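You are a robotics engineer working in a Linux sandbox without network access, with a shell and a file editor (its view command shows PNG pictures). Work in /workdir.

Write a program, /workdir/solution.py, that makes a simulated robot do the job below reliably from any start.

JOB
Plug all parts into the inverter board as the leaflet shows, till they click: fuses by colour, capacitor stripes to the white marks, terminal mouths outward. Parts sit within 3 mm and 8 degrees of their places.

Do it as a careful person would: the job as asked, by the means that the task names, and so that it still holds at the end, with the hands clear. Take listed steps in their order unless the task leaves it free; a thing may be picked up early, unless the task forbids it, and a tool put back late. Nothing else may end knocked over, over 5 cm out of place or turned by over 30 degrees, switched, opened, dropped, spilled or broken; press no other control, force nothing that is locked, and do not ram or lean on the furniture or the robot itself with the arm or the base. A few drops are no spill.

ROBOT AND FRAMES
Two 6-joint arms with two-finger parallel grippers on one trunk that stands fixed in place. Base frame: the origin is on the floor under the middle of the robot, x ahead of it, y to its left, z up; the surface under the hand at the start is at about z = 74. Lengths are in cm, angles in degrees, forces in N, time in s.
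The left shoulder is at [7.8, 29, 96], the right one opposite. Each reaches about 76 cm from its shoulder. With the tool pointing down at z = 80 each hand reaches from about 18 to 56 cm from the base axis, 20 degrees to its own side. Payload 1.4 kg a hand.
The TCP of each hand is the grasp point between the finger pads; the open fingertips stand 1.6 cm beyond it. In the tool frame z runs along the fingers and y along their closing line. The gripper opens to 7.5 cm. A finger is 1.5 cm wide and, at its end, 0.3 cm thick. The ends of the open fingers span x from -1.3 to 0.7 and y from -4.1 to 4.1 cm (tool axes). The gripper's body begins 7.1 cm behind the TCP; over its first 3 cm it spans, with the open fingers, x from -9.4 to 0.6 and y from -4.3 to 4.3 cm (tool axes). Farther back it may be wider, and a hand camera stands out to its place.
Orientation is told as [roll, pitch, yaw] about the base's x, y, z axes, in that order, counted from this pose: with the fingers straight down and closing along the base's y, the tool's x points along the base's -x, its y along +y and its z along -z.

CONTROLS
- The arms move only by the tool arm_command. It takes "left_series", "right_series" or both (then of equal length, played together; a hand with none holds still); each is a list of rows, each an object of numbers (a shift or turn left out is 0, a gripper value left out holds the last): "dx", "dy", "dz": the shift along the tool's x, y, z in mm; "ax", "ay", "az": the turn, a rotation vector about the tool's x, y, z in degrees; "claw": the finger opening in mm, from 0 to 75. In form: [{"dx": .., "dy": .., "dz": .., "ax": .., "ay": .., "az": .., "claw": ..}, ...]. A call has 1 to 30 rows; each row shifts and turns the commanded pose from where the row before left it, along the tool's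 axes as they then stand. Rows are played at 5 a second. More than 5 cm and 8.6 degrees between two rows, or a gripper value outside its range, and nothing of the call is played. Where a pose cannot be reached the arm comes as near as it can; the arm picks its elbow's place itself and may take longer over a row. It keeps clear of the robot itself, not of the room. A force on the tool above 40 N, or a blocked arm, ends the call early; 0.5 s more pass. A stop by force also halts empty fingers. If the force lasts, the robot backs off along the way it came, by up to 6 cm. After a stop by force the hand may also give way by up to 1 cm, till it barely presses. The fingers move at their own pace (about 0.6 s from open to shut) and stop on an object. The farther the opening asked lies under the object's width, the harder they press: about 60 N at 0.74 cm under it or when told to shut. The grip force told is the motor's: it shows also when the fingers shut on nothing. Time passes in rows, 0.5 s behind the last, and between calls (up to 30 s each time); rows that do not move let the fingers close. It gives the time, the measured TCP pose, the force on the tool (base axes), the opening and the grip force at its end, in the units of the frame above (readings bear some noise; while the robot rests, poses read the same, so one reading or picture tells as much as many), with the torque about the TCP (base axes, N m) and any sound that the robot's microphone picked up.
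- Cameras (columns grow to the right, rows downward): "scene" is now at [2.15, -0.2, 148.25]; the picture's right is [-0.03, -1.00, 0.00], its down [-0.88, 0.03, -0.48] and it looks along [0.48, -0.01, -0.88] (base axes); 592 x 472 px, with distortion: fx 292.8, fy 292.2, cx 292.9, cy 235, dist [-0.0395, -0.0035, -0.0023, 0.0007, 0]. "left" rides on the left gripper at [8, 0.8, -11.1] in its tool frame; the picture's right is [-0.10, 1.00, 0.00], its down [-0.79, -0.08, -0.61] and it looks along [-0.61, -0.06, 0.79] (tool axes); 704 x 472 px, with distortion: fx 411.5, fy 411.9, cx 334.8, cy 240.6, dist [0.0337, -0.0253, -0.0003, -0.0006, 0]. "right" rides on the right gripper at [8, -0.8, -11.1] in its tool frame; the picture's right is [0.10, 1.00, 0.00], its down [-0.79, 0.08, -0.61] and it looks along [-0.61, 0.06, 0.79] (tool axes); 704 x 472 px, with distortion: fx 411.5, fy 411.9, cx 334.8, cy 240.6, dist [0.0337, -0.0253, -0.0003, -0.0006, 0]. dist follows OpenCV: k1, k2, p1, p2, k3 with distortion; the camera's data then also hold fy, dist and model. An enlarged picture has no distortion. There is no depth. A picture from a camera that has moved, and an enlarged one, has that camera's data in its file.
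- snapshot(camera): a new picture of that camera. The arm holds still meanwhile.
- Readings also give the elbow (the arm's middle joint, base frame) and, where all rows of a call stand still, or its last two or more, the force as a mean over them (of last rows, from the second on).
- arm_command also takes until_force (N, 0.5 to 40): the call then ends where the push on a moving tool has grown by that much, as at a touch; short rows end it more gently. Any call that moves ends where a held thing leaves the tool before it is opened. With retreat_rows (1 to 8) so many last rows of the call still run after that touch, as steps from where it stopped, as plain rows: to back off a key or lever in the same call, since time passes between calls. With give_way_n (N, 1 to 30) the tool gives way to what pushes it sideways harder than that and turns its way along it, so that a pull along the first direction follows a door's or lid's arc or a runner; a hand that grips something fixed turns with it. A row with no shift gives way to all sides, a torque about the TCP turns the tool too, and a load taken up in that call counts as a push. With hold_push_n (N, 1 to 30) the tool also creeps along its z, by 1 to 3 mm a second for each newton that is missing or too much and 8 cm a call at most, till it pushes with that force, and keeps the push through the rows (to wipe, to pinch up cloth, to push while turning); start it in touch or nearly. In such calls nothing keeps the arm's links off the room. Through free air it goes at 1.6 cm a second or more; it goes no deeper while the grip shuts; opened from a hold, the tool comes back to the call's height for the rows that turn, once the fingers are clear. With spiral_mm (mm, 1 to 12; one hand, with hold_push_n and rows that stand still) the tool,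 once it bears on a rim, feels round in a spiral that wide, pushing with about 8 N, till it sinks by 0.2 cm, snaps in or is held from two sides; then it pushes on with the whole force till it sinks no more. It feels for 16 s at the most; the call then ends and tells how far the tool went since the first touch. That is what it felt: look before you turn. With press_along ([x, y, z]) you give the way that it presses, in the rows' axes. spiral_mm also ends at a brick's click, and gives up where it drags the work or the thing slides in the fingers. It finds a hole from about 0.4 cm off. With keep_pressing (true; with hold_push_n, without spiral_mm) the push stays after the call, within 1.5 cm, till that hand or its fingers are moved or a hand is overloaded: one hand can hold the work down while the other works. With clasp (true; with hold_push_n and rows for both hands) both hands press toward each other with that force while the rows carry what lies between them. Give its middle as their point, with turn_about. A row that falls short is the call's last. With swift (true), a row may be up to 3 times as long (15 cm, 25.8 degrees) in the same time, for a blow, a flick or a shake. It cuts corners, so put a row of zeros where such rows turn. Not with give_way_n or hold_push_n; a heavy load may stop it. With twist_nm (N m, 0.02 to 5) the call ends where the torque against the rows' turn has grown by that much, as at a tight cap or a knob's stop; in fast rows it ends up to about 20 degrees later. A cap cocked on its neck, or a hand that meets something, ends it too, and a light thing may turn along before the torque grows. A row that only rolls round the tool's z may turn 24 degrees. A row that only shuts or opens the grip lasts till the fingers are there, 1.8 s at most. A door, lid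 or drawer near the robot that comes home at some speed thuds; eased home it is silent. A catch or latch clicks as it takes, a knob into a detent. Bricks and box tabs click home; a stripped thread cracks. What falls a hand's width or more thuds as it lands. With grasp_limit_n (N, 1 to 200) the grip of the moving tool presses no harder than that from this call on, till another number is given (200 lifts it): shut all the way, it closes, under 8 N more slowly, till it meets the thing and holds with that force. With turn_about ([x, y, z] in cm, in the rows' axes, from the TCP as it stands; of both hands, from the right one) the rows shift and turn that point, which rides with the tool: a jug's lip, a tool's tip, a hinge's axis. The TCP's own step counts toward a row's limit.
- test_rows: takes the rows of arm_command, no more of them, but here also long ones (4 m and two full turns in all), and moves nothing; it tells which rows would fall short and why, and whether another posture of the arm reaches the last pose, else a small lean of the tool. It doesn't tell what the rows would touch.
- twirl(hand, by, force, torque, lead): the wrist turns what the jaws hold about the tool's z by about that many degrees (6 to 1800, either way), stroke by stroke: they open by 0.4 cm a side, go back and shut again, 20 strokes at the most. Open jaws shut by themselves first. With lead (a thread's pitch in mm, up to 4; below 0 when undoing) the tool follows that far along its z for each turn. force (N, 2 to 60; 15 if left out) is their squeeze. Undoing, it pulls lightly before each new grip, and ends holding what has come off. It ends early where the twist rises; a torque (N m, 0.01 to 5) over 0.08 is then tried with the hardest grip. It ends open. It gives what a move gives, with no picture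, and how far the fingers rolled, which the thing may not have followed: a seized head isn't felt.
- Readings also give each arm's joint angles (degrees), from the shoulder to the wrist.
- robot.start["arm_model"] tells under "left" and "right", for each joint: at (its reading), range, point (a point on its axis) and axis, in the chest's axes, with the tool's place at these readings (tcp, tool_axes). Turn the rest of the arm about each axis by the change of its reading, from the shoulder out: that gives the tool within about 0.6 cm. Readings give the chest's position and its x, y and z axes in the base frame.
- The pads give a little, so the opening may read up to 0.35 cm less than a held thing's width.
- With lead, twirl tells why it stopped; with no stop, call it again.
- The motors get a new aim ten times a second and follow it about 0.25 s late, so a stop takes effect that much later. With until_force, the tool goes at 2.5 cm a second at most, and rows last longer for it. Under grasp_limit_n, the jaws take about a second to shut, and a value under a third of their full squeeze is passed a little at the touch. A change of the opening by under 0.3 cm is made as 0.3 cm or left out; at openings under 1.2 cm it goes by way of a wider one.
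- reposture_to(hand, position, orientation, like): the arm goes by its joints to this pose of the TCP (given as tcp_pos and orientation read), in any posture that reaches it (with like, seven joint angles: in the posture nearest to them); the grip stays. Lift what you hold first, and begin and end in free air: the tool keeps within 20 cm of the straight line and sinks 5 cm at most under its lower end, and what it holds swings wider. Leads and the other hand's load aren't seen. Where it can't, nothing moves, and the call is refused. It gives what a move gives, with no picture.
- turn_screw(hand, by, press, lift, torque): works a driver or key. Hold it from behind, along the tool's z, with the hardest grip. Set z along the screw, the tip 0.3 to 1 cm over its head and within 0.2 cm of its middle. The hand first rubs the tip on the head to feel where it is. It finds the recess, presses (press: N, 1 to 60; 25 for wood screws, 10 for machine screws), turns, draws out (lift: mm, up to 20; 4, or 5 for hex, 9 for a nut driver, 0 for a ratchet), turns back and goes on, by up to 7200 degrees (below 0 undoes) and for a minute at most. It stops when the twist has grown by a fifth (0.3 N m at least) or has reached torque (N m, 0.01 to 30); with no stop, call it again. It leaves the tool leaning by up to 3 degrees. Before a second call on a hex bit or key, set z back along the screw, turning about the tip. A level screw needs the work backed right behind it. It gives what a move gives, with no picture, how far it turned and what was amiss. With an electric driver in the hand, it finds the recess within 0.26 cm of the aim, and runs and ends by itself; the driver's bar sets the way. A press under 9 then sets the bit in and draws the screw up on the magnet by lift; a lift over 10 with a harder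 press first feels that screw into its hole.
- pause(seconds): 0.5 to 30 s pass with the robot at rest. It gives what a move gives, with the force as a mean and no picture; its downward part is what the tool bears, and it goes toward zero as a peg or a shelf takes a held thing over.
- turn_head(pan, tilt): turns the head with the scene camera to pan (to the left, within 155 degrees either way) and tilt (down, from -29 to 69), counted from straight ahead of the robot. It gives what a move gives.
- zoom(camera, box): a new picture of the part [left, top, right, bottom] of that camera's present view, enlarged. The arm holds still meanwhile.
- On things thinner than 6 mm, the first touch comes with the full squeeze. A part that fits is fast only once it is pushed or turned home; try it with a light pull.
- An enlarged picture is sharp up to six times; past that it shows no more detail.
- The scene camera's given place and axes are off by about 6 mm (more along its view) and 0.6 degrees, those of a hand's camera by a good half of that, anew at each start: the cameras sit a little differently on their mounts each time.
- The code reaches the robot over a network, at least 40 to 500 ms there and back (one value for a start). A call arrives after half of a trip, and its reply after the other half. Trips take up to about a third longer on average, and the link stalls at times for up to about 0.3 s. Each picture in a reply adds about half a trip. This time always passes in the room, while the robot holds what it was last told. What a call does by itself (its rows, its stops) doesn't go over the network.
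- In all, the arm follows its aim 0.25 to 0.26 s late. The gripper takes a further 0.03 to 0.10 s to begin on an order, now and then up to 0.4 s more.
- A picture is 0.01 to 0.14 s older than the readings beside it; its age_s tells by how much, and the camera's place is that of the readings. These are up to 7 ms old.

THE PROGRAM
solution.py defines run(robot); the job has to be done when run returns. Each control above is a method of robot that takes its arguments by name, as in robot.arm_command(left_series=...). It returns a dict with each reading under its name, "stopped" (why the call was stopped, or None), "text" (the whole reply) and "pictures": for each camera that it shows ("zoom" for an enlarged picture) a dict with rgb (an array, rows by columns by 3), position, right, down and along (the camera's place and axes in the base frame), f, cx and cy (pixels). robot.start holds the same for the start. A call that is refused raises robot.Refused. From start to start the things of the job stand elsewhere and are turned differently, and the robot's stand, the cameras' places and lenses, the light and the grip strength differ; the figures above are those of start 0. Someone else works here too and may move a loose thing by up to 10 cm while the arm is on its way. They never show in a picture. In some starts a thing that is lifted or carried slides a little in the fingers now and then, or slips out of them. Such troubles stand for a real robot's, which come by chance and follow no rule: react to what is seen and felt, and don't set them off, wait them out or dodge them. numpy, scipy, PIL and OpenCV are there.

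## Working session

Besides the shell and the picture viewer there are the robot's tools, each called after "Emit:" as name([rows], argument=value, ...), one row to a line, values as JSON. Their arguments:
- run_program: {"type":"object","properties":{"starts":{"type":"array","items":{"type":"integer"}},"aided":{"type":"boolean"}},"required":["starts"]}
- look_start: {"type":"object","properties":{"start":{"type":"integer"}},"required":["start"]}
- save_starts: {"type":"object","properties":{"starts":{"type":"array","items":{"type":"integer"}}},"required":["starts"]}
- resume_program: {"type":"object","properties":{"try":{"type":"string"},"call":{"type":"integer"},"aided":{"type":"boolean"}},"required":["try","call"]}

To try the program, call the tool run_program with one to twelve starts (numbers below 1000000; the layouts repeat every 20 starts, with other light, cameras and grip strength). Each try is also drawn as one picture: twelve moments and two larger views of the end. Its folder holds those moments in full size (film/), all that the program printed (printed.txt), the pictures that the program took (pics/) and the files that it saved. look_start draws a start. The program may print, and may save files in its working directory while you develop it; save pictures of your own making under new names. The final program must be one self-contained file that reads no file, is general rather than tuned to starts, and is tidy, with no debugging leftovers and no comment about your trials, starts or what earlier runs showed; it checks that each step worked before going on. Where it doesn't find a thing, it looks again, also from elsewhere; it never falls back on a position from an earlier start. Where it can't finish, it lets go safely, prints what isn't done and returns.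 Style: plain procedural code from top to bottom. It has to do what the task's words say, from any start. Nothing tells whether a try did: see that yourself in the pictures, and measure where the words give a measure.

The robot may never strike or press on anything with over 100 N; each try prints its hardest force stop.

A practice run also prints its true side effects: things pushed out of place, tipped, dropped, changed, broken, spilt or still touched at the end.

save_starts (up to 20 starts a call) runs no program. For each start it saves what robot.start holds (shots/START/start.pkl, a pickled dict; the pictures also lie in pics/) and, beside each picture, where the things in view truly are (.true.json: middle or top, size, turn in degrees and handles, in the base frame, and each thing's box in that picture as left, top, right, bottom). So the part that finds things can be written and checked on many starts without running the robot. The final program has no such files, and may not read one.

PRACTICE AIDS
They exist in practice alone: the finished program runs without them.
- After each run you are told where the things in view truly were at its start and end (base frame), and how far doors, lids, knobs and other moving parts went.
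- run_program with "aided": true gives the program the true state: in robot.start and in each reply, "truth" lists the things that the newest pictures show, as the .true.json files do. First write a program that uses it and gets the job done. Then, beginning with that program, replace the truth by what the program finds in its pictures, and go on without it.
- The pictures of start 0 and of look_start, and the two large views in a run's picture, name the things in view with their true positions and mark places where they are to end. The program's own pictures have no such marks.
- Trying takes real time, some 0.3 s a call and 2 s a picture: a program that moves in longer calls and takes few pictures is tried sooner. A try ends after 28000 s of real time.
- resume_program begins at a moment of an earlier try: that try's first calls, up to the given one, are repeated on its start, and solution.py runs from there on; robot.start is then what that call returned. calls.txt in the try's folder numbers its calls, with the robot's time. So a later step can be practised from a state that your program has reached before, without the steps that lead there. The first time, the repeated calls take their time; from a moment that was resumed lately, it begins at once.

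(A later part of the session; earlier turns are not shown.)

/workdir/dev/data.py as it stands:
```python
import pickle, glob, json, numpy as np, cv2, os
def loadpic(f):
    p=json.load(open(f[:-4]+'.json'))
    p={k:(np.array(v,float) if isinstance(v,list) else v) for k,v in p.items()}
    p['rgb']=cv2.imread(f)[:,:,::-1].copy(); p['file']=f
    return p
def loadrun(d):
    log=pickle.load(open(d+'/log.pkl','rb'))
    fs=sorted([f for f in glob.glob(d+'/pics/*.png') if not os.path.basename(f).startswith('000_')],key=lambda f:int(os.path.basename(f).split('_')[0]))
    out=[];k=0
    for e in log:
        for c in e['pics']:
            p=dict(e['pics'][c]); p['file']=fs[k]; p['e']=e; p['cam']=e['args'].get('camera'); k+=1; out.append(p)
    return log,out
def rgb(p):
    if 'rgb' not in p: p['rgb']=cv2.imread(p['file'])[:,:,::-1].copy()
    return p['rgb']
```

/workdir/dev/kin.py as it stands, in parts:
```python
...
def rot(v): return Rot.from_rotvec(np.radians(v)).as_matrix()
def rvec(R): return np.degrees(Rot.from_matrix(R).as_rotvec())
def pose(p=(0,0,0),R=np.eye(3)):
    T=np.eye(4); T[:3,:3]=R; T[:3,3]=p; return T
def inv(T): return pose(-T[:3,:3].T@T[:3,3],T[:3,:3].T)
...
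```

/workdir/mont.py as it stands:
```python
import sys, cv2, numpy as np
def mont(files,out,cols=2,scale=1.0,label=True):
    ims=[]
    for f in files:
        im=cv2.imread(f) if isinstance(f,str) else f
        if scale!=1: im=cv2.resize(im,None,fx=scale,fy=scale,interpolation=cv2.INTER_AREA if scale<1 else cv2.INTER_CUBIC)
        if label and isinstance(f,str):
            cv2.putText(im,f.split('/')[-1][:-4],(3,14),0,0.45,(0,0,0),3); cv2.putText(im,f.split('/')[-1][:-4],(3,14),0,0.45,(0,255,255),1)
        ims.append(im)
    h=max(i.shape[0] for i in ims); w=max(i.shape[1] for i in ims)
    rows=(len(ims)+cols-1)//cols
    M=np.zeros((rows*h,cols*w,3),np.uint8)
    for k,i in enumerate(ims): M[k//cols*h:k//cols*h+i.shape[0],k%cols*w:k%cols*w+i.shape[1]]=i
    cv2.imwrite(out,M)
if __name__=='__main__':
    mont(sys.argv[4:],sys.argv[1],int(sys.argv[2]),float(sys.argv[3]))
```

Emit:
run_program(starts=[0,4], aided=true)

```text
start 0: the program ran to its end; ended at 149 s after 95 calls; force stops 0; side effects: none; picture: runs/006_start0/film.png
truly, at the start (base frame, cm): smoothing capacitor middle [55.0, 34.1, 75.2], turned -141.0 degrees; smoothing capacitor middle [33.4, 14.5, 77.0], turned -91.0 degrees; smoothing capacitor middle [40.6, 14.3, 77.0], turned -91.0 degrees; heat sink middle [60.8, -27.9, 75.2], turned 28.0 degrees; drive transformer middle [71.3, -32.7, 75.5], turned -133.0 degrees; ring choke middle [56.0, 12.3, 74.8], turned -39.0 degrees; changeover relay middle [58.8, -15.0, 75.0], turned -89.0 degrees; changeover relay middle [34.6, -32.2, 76.6], turned -94.0 degrees; blade fuse middle [26.3, 27.7, 74.4], turned 128.0 degrees; blade fuse middle [49.1, 32.9, 74.4], turned -65.0 degrees; blade fuse middle [26.2,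 14.6, 75.9], turned -91.0 degrees; driver module middle [54.3, -7.4, 74.6], turned -89.0 degrees; terminal plug middle [41.8, -32.6, 75.9], turned -94.0 degrees; terminal plug middle [24.6, -10.0, 74.8], turned -144.0 degrees; parts holder middle [37.1, 17.8, 74.7], turned -91.0 degrees; parts holder middle [38.4, -29.0, 74.7], turned -94.0 degrees
truly, at the end (base frame, cm): smoothing capacitor middle [33.4, 14.5, 77.0], turned -91.0 degrees; smoothing capacitor middle [40.6, 14.3, 77.0], turned -91.0 degrees; heat sink middle [60.8, -27.9, 75.2], turned 28.0 degrees; drive transformer middle [71.3, -32.7, 75.5], turned -133.0 degrees; ring choke middle [56.0, 12.3, 74.8], turned -39.0 degrees; changeover relay middle [58.8, -15.0, 75.0], turned -89.0 degrees; changeover relay middle [34.6, -32.2, 76.6], turned -94.0 degrees; blade fuse middle [26.3, 27.7, 74.4], turned 128.0 degrees; blade fuse middle [49.1, 32.9, 74.4], turned -65.0 degrees; blade fuse middle [26.2, 14.6, 75.9], turned -91.0 degrees; driver module middle [54.3, -7.4, 74.6], turned -89.0 degrees; terminal plug middle [41.8, -32.6, 75.9], turned -94.0 degrees; terminal plug middle [24.6, -10.0, 74.8], turned -144.0 degrees; parts holder middle [37.1, 17.8, 74.7], turned -91.0 degrees; inverter leaflet middle [73.4, -1.6, 87.3], turned -87.0 degrees; parts holder middle [38.4, -29.0, 74.7], turned -94.0 degrees

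start 4: the program ran to its end; ended at 187 s after 110 calls; force stops 0; side effects: none; picture: runs/006_start4/film.png
truly, at the start (base frame, cm): smoothing capacitor middle [57.7, 19.8, 75.2], turned 34.0 degrees; smoothing capacitor middle [33.1, 18.4, 77.0], turned -89.0 degrees; smoothing capacitor middle [40.3, 18.5, 77.0], turned -89.0 degrees; heat sink middle [54.3, -19.0, 75.2], turned 22.0 degrees; drive transformer middle [38.2, -26.8, 76.5], turned -94.0 degrees; ring choke middle [51.1, 7.2, 74.8], turned 0.0 degrees; changeover relay middle [57.7, -34.7, 75.0], turned -87.0 degrees; changeover relay middle [30.6, -33.1, 76.6], turned -94.0 degrees; blade fuse middle [25.8, 25.0, 75.9], turned -89.0 degrees; blade fuse middle [40.2, 25.3, 75.9], turned -89.0 degrees; blade fuse middle [23.3, 4.3, 74.4], turned 98.0 degrees; driver module middle [21.3, -2.9, 74.6], turned -13.0 degrees; terminal plug middle [50.2, 1.5, 74.8], turned -94.0 degrees; terminal plug middle [19.9, -16.5, 74.8], turned -76.0 degrees; parts holder middle [34.4, -29.9, 74.7], turned -94.0 degrees; parts holder middle [36.7, 21.9, 74.7], turned -89.0 degrees
truly, at the end (base frame, cm): smoothing capacitor middle [57.7, 19.8, 75.2], turned 34.0 degrees; smoothing capacitor middle [33.1, 18.4, 77.0], turned -89.0 degrees; smoothing capacitor middle [40.3, 18.5, 77.0], turned -89.0 degrees; heat sink middle [54.3, -19.0, 75.2], turned 22.0 degrees; drive transformer middle [38.2, -26.8, 76.5], turned -94.0 degrees; ring choke middle [51.1, 7.2, 74.8], turned 0.0 degrees; changeover relay middle [65.6, -35.8, 75.0], turned -86.0 degrees; changeover relay middle [30.6, -33.1, 76.6], turned -94.0 degrees; blade fuse middle [25.8, 25.0, 75.9], turned -89.0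 degrees; blade fuse middle [40.2, 25.3, 75.9], turned -89.0 degrees; blade fuse middle [23.3, 4.3, 74.4], turned 98.0 degrees; driver module middle [21.3, -2.9, 74.6], turned -13.0 degrees; terminal plug middle [50.2, 1.5, 74.8], turned -94.0 degrees; terminal plug middle [19.9, -16.5, 74.8], turned -76.0 degrees; parts holder middle [34.4, -29.9, 74.7], turned -94.0 degrees; parts holder middle [36.7, 21.9, 74.7], turned -89.0 degrees
```

```bash
cd /workdir; cat runs/006*/out.txt; cat > tmp/v.py <<'EOF'
import sys; sys.path.insert(0,'dev'); sys.path.insert(0,'.')
from data import *; from mot import project; from mont import mont
by={}
for d in sorted(glob.glob('runs/006_*')):
    log,P=loadrun(d)
    for p in P:
        q=p['e'].get('part')
        if not q: continue
        c=rgb(p)[:,116:588,::-1].copy()
        cv2.putText(c,'%s %s'%(d[14:],p['file'][-12:-9]),(2,22),0,0.8,(0,255,255),2)
        by.setdefault(q['name'],[]).append(c)
print({k:len(v) for k,v in by.items()})
ims=[]
for k,v in by.items(): ims+=v
mont(ims,'tmp/m.png',10,0.4)
EOF
python3 tmp/v.py
```

```text
-14.258655137322734 [ 41.93  50.01  27.73 102.26  90.    41.93]
18.16867209296631 [ 20.17  29.14 123.7  -62.84  20.17  90.  ]
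-62.0 [ 22.68  32.53 135.16 -77.69  22.68 180.  ]
0.0
1.01
2.02
4.0
7.49
-14.258655137322734 [ 41.93  50.01  27.73 102.26  90.    41.93]
18.16867209296631 [ 20.17  29.14 123.7  -62.84  20.17  90.  ]
-62.0 [ 22.68  32.53 135.16 -77.69  22.68 180.  ]
0.0
1.0
2.0
4.0
7.5
{'smoothing capacitor': 11, 'ring choke': 4, 'blade fuse': 11, 'heat sink': 4, 'changeover relay': 10, 'driver module': 2, 'terminal plug': 10, 'drive transformer': 3}
```

View /workdir/tmp/m.png

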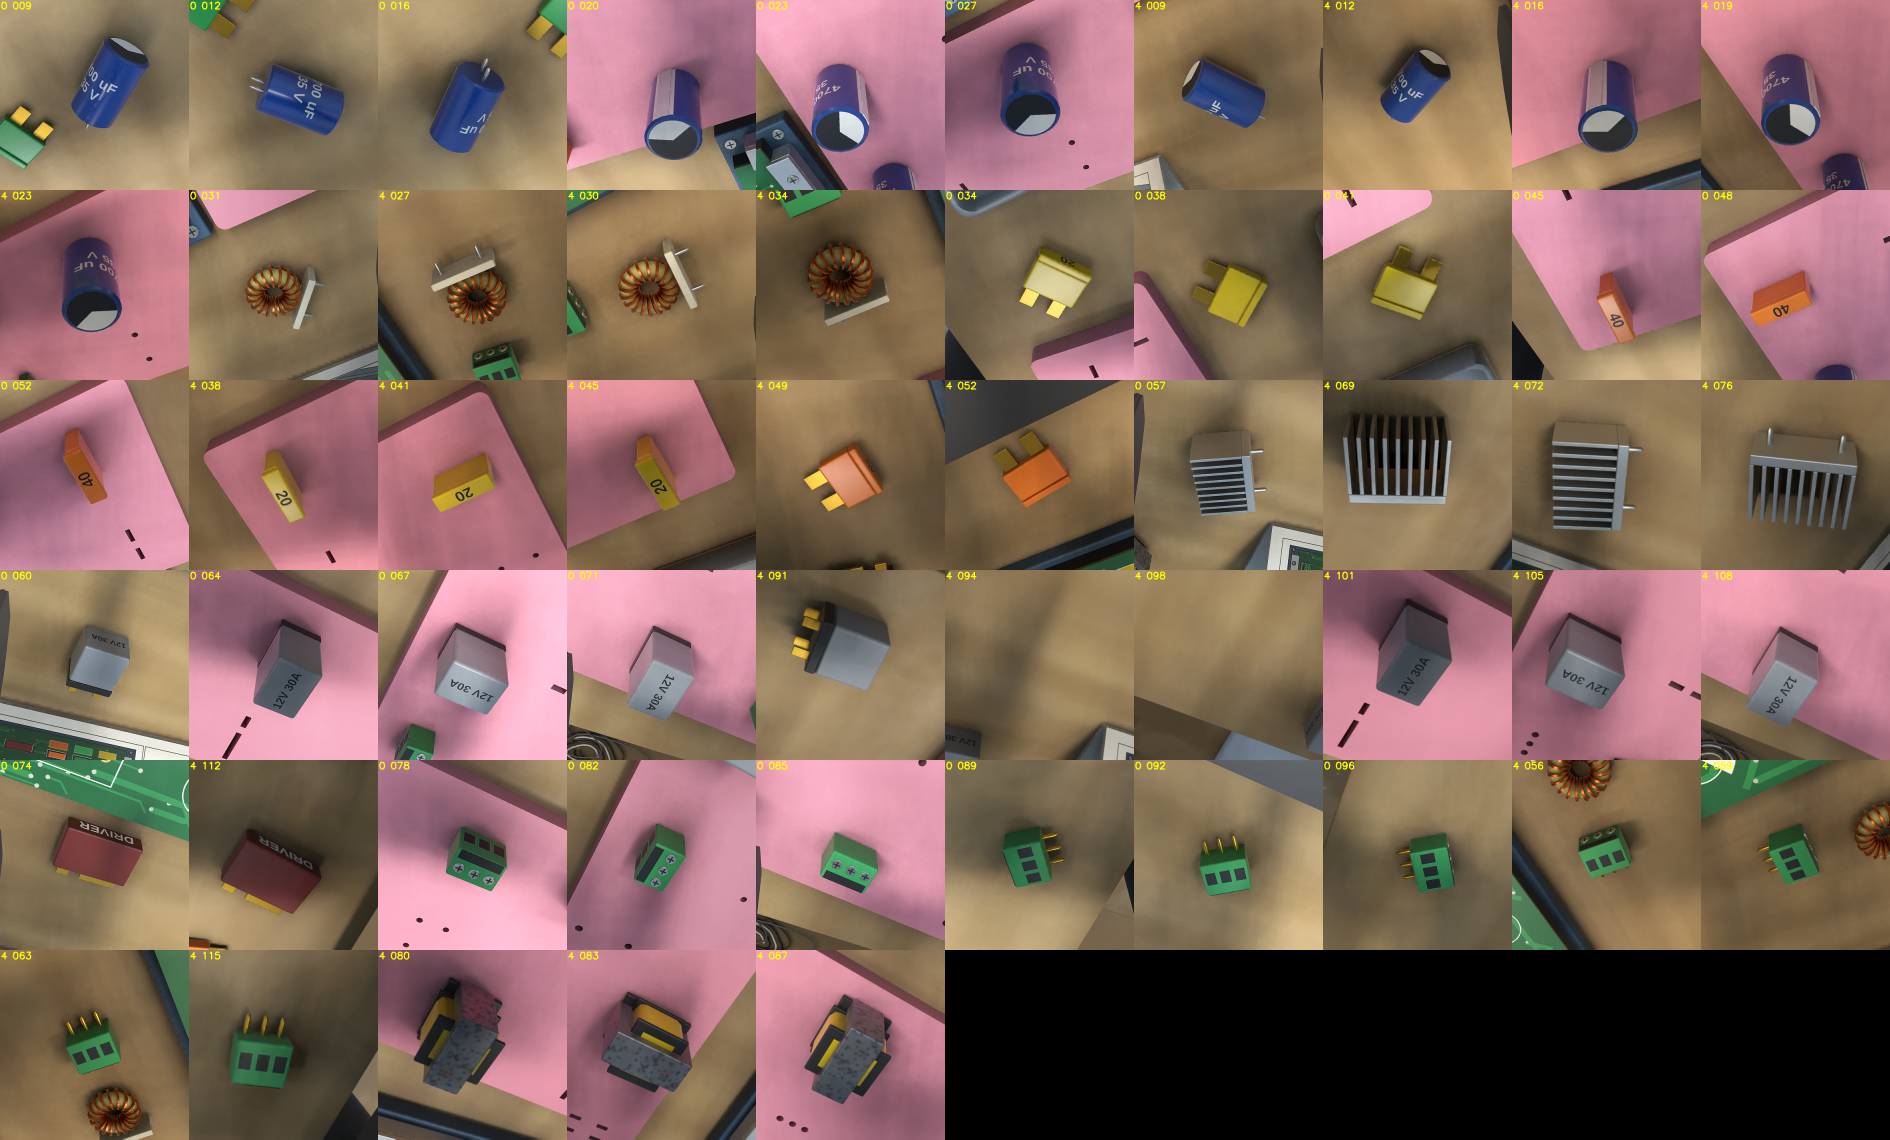

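```bash
cd /workdir; ls runs/006_start0/pics/*.png | tail -9 | tr '\n' ' '; python3 mont.py tmp/m.png 3 0.85 $(ls runs/006_start0/pics/*.png | tail -8 | head -6)
python3 - <<'EOF'
import cv2,sys
sys.path.insert(0,'.')
from mont import mont
L=[(0,'012'),(4,'019'),(4,'030'),(0,'038'),(4,'072'),(4,'091'),(4,'112'),(0,'078'),(4,'115'),(4,'083'),(4,'080'),(4,'027')]
ims=[cv2.resize(cv2.imread(f'runs/006_start{s}/pics/{n}_zoom.png')[70:390,200:520],None,fx=1.4,fy=1.4,interpolation=cv2.INTER_CUBIC) for s,n in L]
ims=[(255*(i/255.)**0.75).astype('uint8') for i in ims]
mont(ims,'tmp/m2.png',4)
EOF
```

```text
runs/006_start0/pics/096_zoom.png runs/006_start0/pics/100_scene.png runs/006_start0/pics/101_zoom.png runs/006_start0/pics/102_zoom.png runs/006_start0/pics/104_left.png runs/006_start0/pics/106_left.png runs/006_start0/pics/108_left.png runs/006_start0/pics/111_left.png runs/006_start0/pics/113_left.png 
```

View /workdir/tmp/m.png

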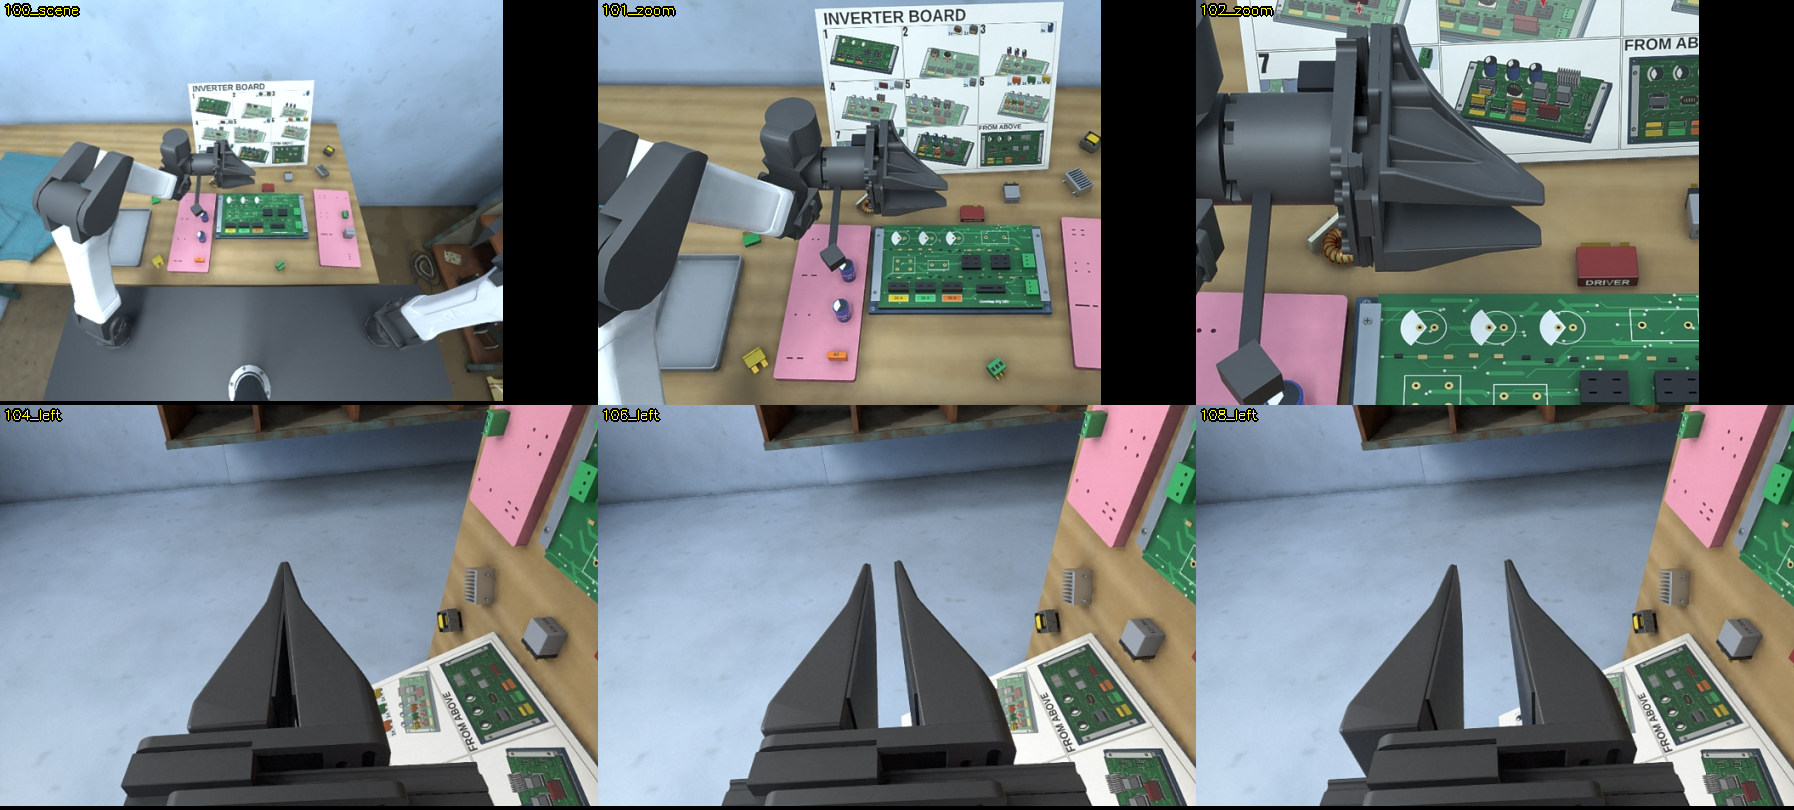

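View /workdir/tmp/m2.png

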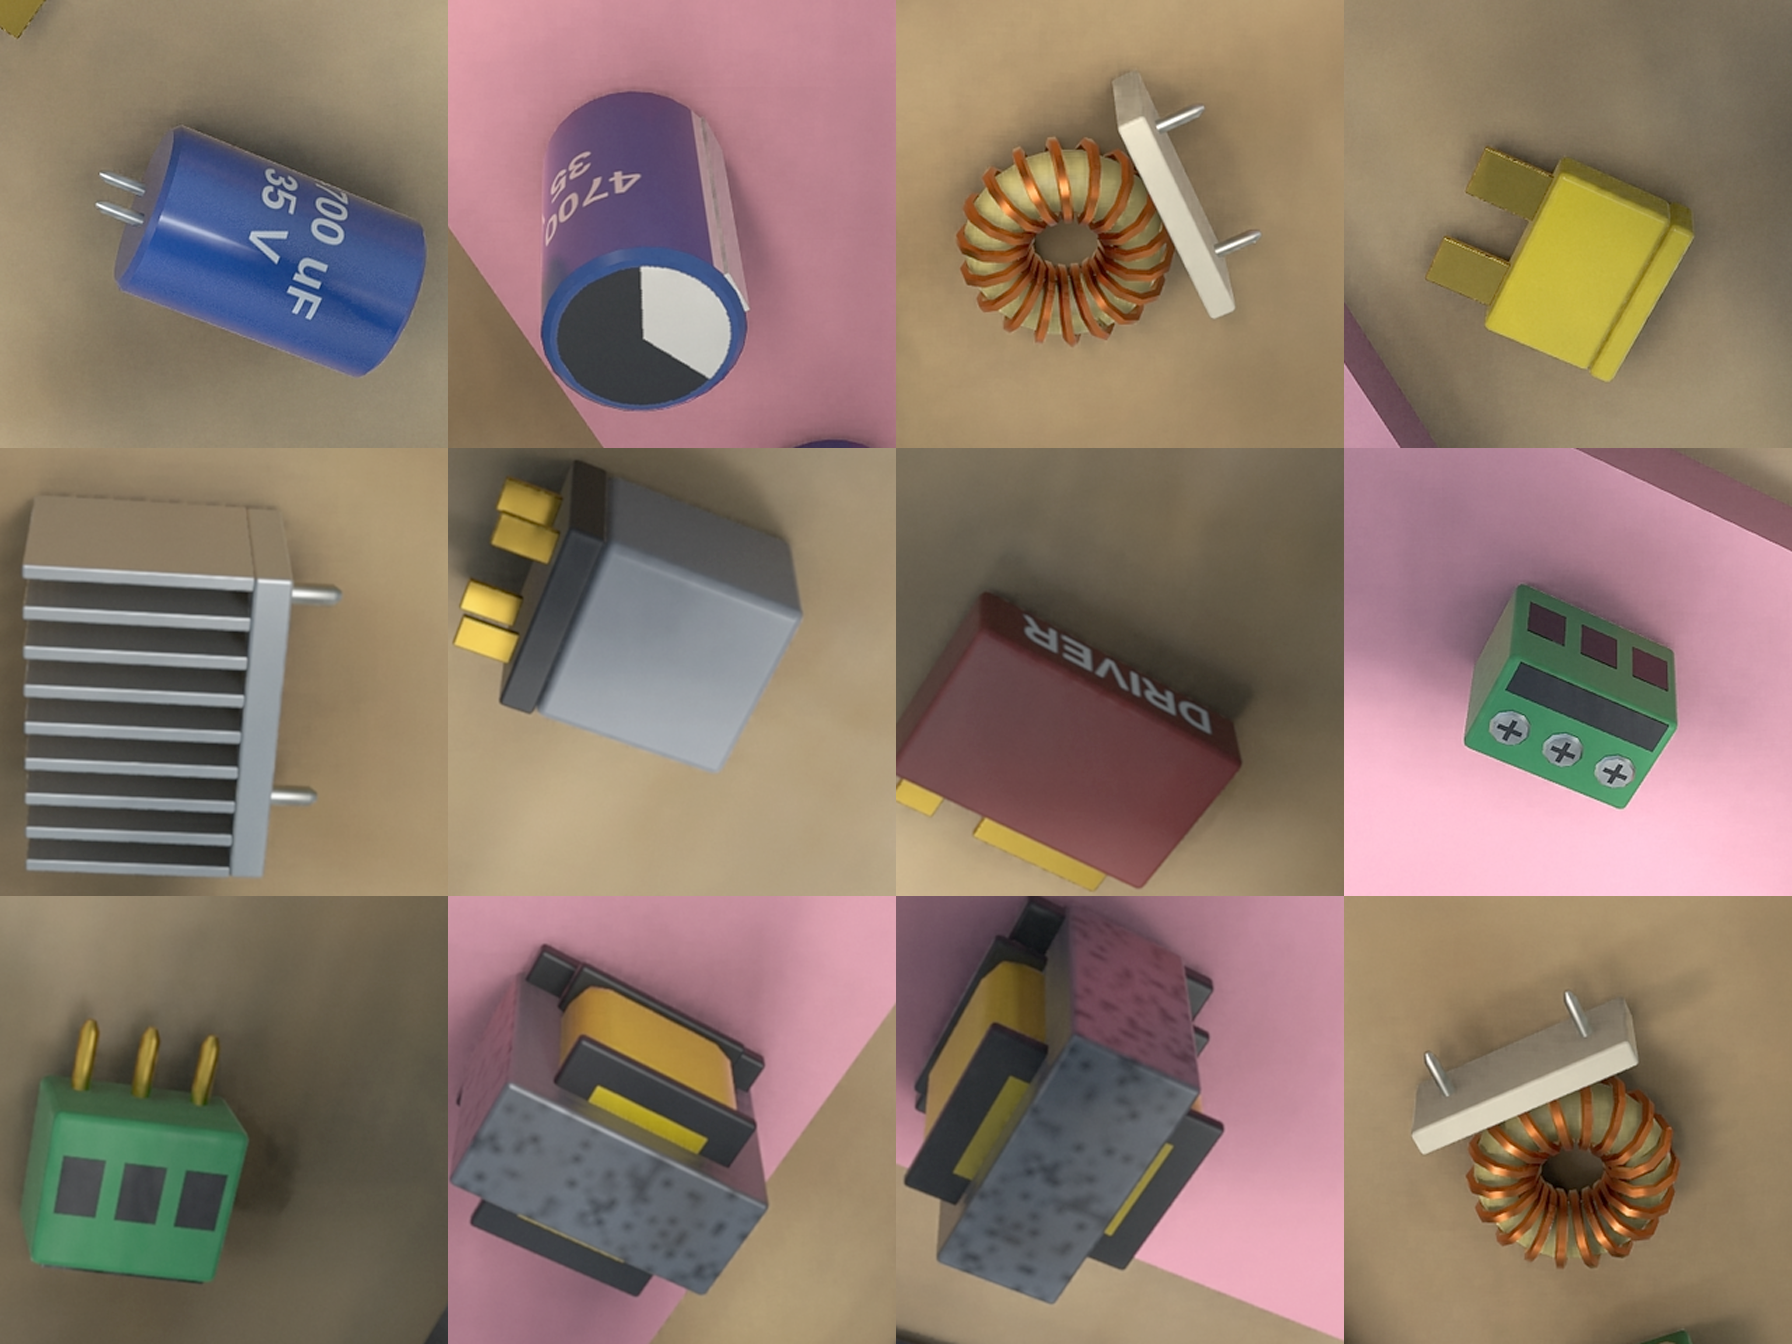

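```bash
cd /workdir; cat > dev/vis.py <<'EOF'
import numpy as np, cv2
from scipy.spatial import ConvexHull
from kin import *

def carry(T,P): return np.asarray(P)@T[:3,:3].T+T[:3,3]
def box(x,y,z):
    x,y=[(-a/2,a/2) if np.isscalar(a) else a for a in (x,y)]
    return np.array([[a,b,c] for a in x for b in y for c in z],float)
def rod(rings,n=24,span=None):
    a=np.arange(n)*2*np.pi/n if span is None else np.radians(np.linspace(*span,n))
    return np.vstack([np.c_[r*np.cos(a),r*np.sin(a),np.full(n,z)] for r,z in rings])
def planes(P):
    E=ConvexHull(P).equations
    return E[np.unique(E.round(4)+0.,axis=0,return_index=True)[1]]
def build(pieces,pitch=0.14,count=None):
    """pieces: (points, colour, edge weight)"""
    edges=[];skin=[];solids=[]; rng=np.random.default_rng(0)
    for k,(P,colour,weight) in enumerate(pieces):
        H=ConvexHull(P); N=H.equations[:,:3]
        if H.volume/H.area>0.012: solids.append(planes(P))
        for i,(tri,nb) in enumerate(zip(H.simplices,H.neighbors)):
            for c in range(3):
                j=nb[c]; a,b=P[tri[c-1]],P[tri[c-2]]; L=np.linalg.norm(b-a)
                if j<i or N[i]@N[j]>0.9999 or L<0.06 or not weight: continue
                n=max(1,int(L/pitch)); s=(np.arange(n)[:,None]+0.5)/n
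                edges.append(np.c_[a+s*(b-a),np.tile(np.r_[(b-a)/L,N[i],N[j],weight,k],(n,1))])
        if colour:
            V=P[H.simplices]; area=np.linalg.norm(np.cross(V[:,1]-V[:,0],V[:,2]-V[:,0]),axis=1)/2
            n=int(area.sum()*10)+1; i=np.searchsorted(np.cumsum(area),(np.arange(n)+.5)/n*area.sum())
            Q=np.einsum('nk,nkd->nd',rng.dirichlet([1.6]*3,n),V[i])
            skin.append(np.c_[Q,N[i],np.full(n,COLOURS.index(colour)),np.full(n,k)])
    edges=np.vstack(edges); skin=np.vstack(skin) if skin else np.zeros((0,8))
    for k,(P,_,_) in enumerate(pieces):
        E=planes(P)
        edges=edges[(edges[:,:3]@E[:,:3].T+E[:,3]).max(1)>-0.004]
        skin=skin[((skin[:,:3]@E[:,:3].T+E[:,3]).max(1)>0.001)|(skin[:,7]==k)]
    return dict(edges=edges,skin=skin,solids=solids,points=np.vstack([p[0] for p in pieces]))
COLOURS=['wood','foam','pcb','dark','grey','white','blue','red','green','yellow','orange','copper','gold']
def moved(solids,T,grow=0.):
    Ti=inv(T)
    return [E@Ti-[0,0,0,grow] for E in solids]
def hidden(P,eye,solids):
    if not solids or not len(P): return np.zeros(len(P),bool)
    E=np.vstack(solids).astype(np.float32); cut=np.cumsum([0]+[len(s) for s in solids[:-1]])
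    a=E[:,:3]@P.T.astype(np.float32)+E[:,3:]+np.float32(0.012); b=(E[:,:3]@eye+E[:,3]+0.012).astype(np.float32)[:,None]
    t=a/(a-b+np.float32(1e-9))
    enter=np.maximum.reduceat(np.where(a>0,np.where(b>0,2,t),0),cut)
    leave=np.minimum.reduceat(np.where(b>0,t,1),cut)
    return (enter<leave).any(0)
def pixel(pic,C):
    x,y=C[...,0]/C[...,2],C[...,1]/C[...,2]
    if 'dist' in pic:
        k1,k2,p1,p2,k3=pic['dist']; r=np.minimum(x*x+y*y,2); s=1+r*(k1+r*(k2+r*k3))
        x,y=x*s+2*p1*x*y+p2*(r+2*x*x),y*s+p1*(r+2*y*y)+2*p2*x*y
    return np.stack([pic['f']*x+pic['cx'],pic.get('fy',pic['f'])*y+pic['cy']],-1)
def inside(pic,C,rim=3):
    uv=pixel(pic,C); H,W=pic['rgb'].shape[:2]
    return (C[:,2]>1)&(uv>rim).all(1)&(uv<[W-1-rim,H-1-rim]).all(1)
def seen_edges(model,pic,T,blockers=()):
    """T: object in camera frame; blockers: solids in camera frame"""
    E=model['edges']; eye=inv(T)[:3,3]; v=eye-E[:,:3]; v/=np.linalg.norm(v,axis=1)[:,None]
    a=(v*E[:,6:9]).sum(1); b=(v*E[:,9:12]).sum(1); sharp=(E[:,6:9]*E[:,9:12]).sum(1)<0.6
    E=E[((a>0)!=(b>0))|(sharp&(a>0.06)&(b>0.06))]
    E=E[inside(pic,carry(T,E[:,:3]))]
    return E[~hidden(E[:,:3],eye,model['solids']+[s@T for s in blockers])]
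def seen_skin(model,pic,T,blockers=()):
    S=model['skin']; eye=inv(T)[:3,3]; v=eye-S[:,:3]; c=(v*S[:,3:6]).sum(1)/np.linalg.norm(v,axis=1)
    S=np.c_[S[:,:7],c][c>0.15]
    S=S[inside(pic,carry(T,S[:,:3]))]
    return S[~hidden(S[:,:3],eye,model['solids']+[s@T for s in blockers])]
def edge_pixels(pic,T,E):
    C=carry(T,E[:,:3]); uv=pixel(pic,C); t=pixel(pic,C+0.01*E[:,3:6]@T[:3,:3].T)-uv
    L=np.linalg.norm(t,axis=1)+1e-9
    return C,uv,np.c_[-t[:,1],t[:,0]]/L[:,None],np.minimum(1,L*C[:,2]/pic['f']/0.007)*E[:,12]
def logged(pic):
    if 'log' not in pic: pic['log']=np.log(cv2.GaussianBlur(pic['rgb'].astype(np.float32),(0,0),0.7)+25)
    return pic['log']
def edge_offsets(pic,uv,n,reach):
    d=np.arange(-np.ceil(2*reach)-2,np.ceil(2*reach)+2.1,0.5)
    XY=(uv[:,None]+d[:,None]*n[:,None]).astype(np.float32); t=(n[:,None,::-1]*[1.2,-1.2]).astype(np.float32)
    prof=sum(cv2.remap(logged(pic),XY+s*t,None,cv2.INTER_LINEAR,borderMode=cv2.BORDER_REPLICATE) for s in (-1,0,1))/3
    prof=np.exp(prof); g=(prof[:,3:]-prof[:,:-3])/1.5; d=(d[3:]+d[:-3])/2
    level=(prof[:,3:]+prof[:,:-3]).mean(2)/2
    g=np.linalg.norm(g,axis=2); q=g/level; q=q/(q+0.05)
    peak=np.zeros_like(g,bool); peak[:,1:-1]=(g[:,1:-1]>=g[:,:-2])&(g[:,1:-1]>g[:,2:])
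    merit=peak*q*np.exp(-0.5*(d/reach)**2); k=np.clip(merit.argmax(1),1,len(d)-2); i=np.arange(len(k))
    a,b,c=g[i,k-1],g[i,k],g[i,k+1]
    return d[k]+0.25*np.clip((a-c)/(a-2*b+c-1e-6),-1,1),peak[i,k]*q[i,k]**2
def nudge(T,x): return T@pose(x[:3],rot(x[3:]))
def offset(A,B):
    D=inv(A)@B
    return np.r_[D[:3,3],rvec(D[:3,:3])]
def jacobian(pic,C,n,T):
    """pixel shift along n for a nudge of the frame T (given in the camera frame)"""
    g=pic['f']/C[:,2:]*np.c_[n,-(n*C[:,:2]).sum(1)/C[:,2]]
    return np.c_[g@T[:3,:3],np.radians(np.cross(C-T[:3,3],g))@T[:3,:3]]
def refine(model,pic,T,sigma,prior=None,frame=np.eye(4),blockers=(),reaches=(4,3,2,1.5,1.2,1.2)):
    prior=T if prior is None else prior; P=np.diag(1/np.square(sigma))
    for it,reach in enumerate(reaches):
        if it%2==0: E=seen_edges(model,pic,T,blockers)
        if len(E)<10: return T,np.zeros((6,6)),0.
        C,uv,n,w=edge_pixels(pic,T,E); r,s=edge_offsets(pic,uv,n,reach)
        J=jacobian(pic,C,n,T@frame); x0=offset(prior@frame,T@frame); x=np.zeros(6)
        for k in range(4):
            W=w*s/(1+((r-J@x)/(reach*(1.,.6,.45,.45)[k]))**2)**2/(0.7*reach)**2*0.3
            info=J.T@(J*W[:,None]); x=np.linalg.solve(info+P,J.T@(W*r)-P@x0)
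        T=nudge(T@frame,x)@inv(frame)
    return T,info,(w*s*np.exp(-0.5*((r-J@x)/0.9)**2)).sum()/w.sum()
def overlay(pic,items,k=1,gamma=0.8):
    im=cv2.resize((255*(pic['rgb'][:,:,::-1]/255.)**gamma).astype(np.uint8),None,fx=k,fy=k,interpolation=cv2.INTER_CUBIC)
    for model,T,bl in items:
        E=seen_edges(model,pic,T,bl)
        for u,v in (pixel(pic,carry(T,E[:,:3]))+.5)*k-.5: cv2.circle(im,(int(u*16),int(v*16)),14,(0,0,255),-1,cv2.LINE_AA,4)
    return im
def campose(p):
    U,_,V=np.linalg.svd(np.c_[p['right'],p['down'],p['along']])
    return pose(p['position'],U@V)
EOF
cat > dev/boardm.py <<'EOF'
from vis import *
BP=dict(capv=5.2,cap0=-10,cap1=-5.2,cap2=-0.4,cappin=.5,capr=1.35,secr=1.8,seca=55,hsu=6.5,hsv=5.4,hspin=1.6,hsw=4.8,hst=2.6,tru=-9.5,trv=-.2,trpu=1.1,trpv=.8,trw=3.8,trt=3.2,chu=-3.6,chv=-.2,chpin=1.1,chw=3.6,cht=1.8,
 lw=.07,pad=.28,hole=.11,labv=-6.4,labw=3.26,labt=1.26,f0=-10.2,f1=-5.8,f2=-1.4,fv=-4.8,fw=3.4,ft=1.3,fh=1.2,fsu=.8,fsw=.86,fst=.16,
 r0=2.,r1=7.,rv=-.2,rw=3.2,rt=2.4,rh=.9,rsu=.8,rsv=.5,rsw=.54,rst=.14,du=5.,dv=-5.,dw=4.8,dt=1.2,dh=.8,da0=-1.8,da1=.45,db0=1.1,db1=1.85,dst=.18,
 tu=11.9,tv0=.3,tv1=-4.8,tw=2.,tt=2.6,th=.8,tpu=-.3,tpv=.76,tr=.14,pw=27,pt=16,railu=13.2,railw=1.5,railt=14,railh=.2,basew=30,baset=17,basez=-.8)
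def boardpieces(p):
    globals().update(p); z=(-.01,.01); L=[]
    def flat(P,u,v,h=0,c=None,w=1): L.append((P+[u,v,h],c,w))
    def ring(r): return rod([(r,-.01),(r,.01)],12)*[1.012,1.012,1]
    def outline(u,v,w,t):
        flat(box(w+lw,t+lw,(-.01,.002)),u,v); flat(box(w-lw,t-lw,z),u,v)
    def pads(u,v,pts):
        for a,b in pts: flat(ring(pad),u+a,v+b); flat(ring(hole),u+a,v+b,.003)
    for u in (cap0,cap1,cap2):
        flat(np.vstack([rod([(secr,-.01),(secr,.005)],12,(180-seca,180+seca)),[[0,0,-.01],[0,0,.005]]]),u,capv)
        pads(u,capv,[(cappin,0)]); flat(ring(hole),u-cappin,capv,.003)
    outline(hsu,hsv,hsw,hst); pads(hsu,hsv,[(-hspin,0),(hspin,0)])
    outline(tru,trv,trw,trt); pads(tru,trv,[(a*trpu,b*trpv) for a in (-1,1) for b in (-1,1)])
    outline(chu,chv,chw,cht); pads(chu,chv,[(-chpin,0),(chpin,0)])
    for u in (f0,f1,f2):
        flat(box(labw,labt,z),u,labv); flat(box(fw,ft,(0,fh)),u,fv)
        for a in (-1,1): flat(box(fsw,fst,z),u+a*fsu,fv,fh)
    for u in (r0,r1):
        flat(box(rw,rt,(0,rh)),u,rv)
        for a in (-1,1):
            for b in (-1,1): flat(box(rsw,rst,z),u+a*rsu,rv+b*rsv,rh)
    flat(box(dw,dt,(0,dh)),du,dv); flat(box((da0,da1),dst,z),du,dv,dh); flat(box((db0,db1),dst,z),du,dv,dh)
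    for v in (tv0,tv1):
        flat(box(tw,tt,(0,th)),tu,v)
        for b in (-1,0,1): flat(ring(tr),tu+tpu,v+b*tpv,th)
    flat(box(pw,pt,(-.02,0)),0,0)
    for s in (-1,1): flat(box(railw,railt,(0,railh)),s*(railu+railw/2),0)
    flat(box(basew,baset,(basez-.02,basez)),0,0)
    return L
EOF
cat > tmp/b1.py <<'EOF'
import sys; sys.path.insert(0,'dev'); sys.path.insert(0,'.')
from data import *; from boardm import *; from mont import mont
import time
t=time.time(); M=build(boardpieces(BP),0.25); print(time.time()-t,len(M['edges']))
log,P=loadrun('runs/005_start4'); p=P[5]; rgb(p)
B=pose([50-614.5/50,14-925/50,76],rot([0,0,-90.2])); C=campose(p); B[:3,3]=C[:3,3]+(B[:3,3]-C[:3,3])*1.019
T=inv(C)@B
t=time.time(); T,info,q=refine(M,p,T,[1,1,1,1,1,1]); print(time.time()-t,q,C@T)
cv2.imwrite('tmp/m.png',overlay(p,[(M,T,())],3)[250:1300])
EOF
python3 tmp/b1.py
```

```text
0.15082049369812012 3487
0.14163541793823242 0.5576485631843086 [[-0.    1.    0.   38.26]
 [-1.   -0.   -0.   -4.57]
 [-0.   -0.    1.   74.86]
 [ 0.    0.    0.    1.  ]]
```

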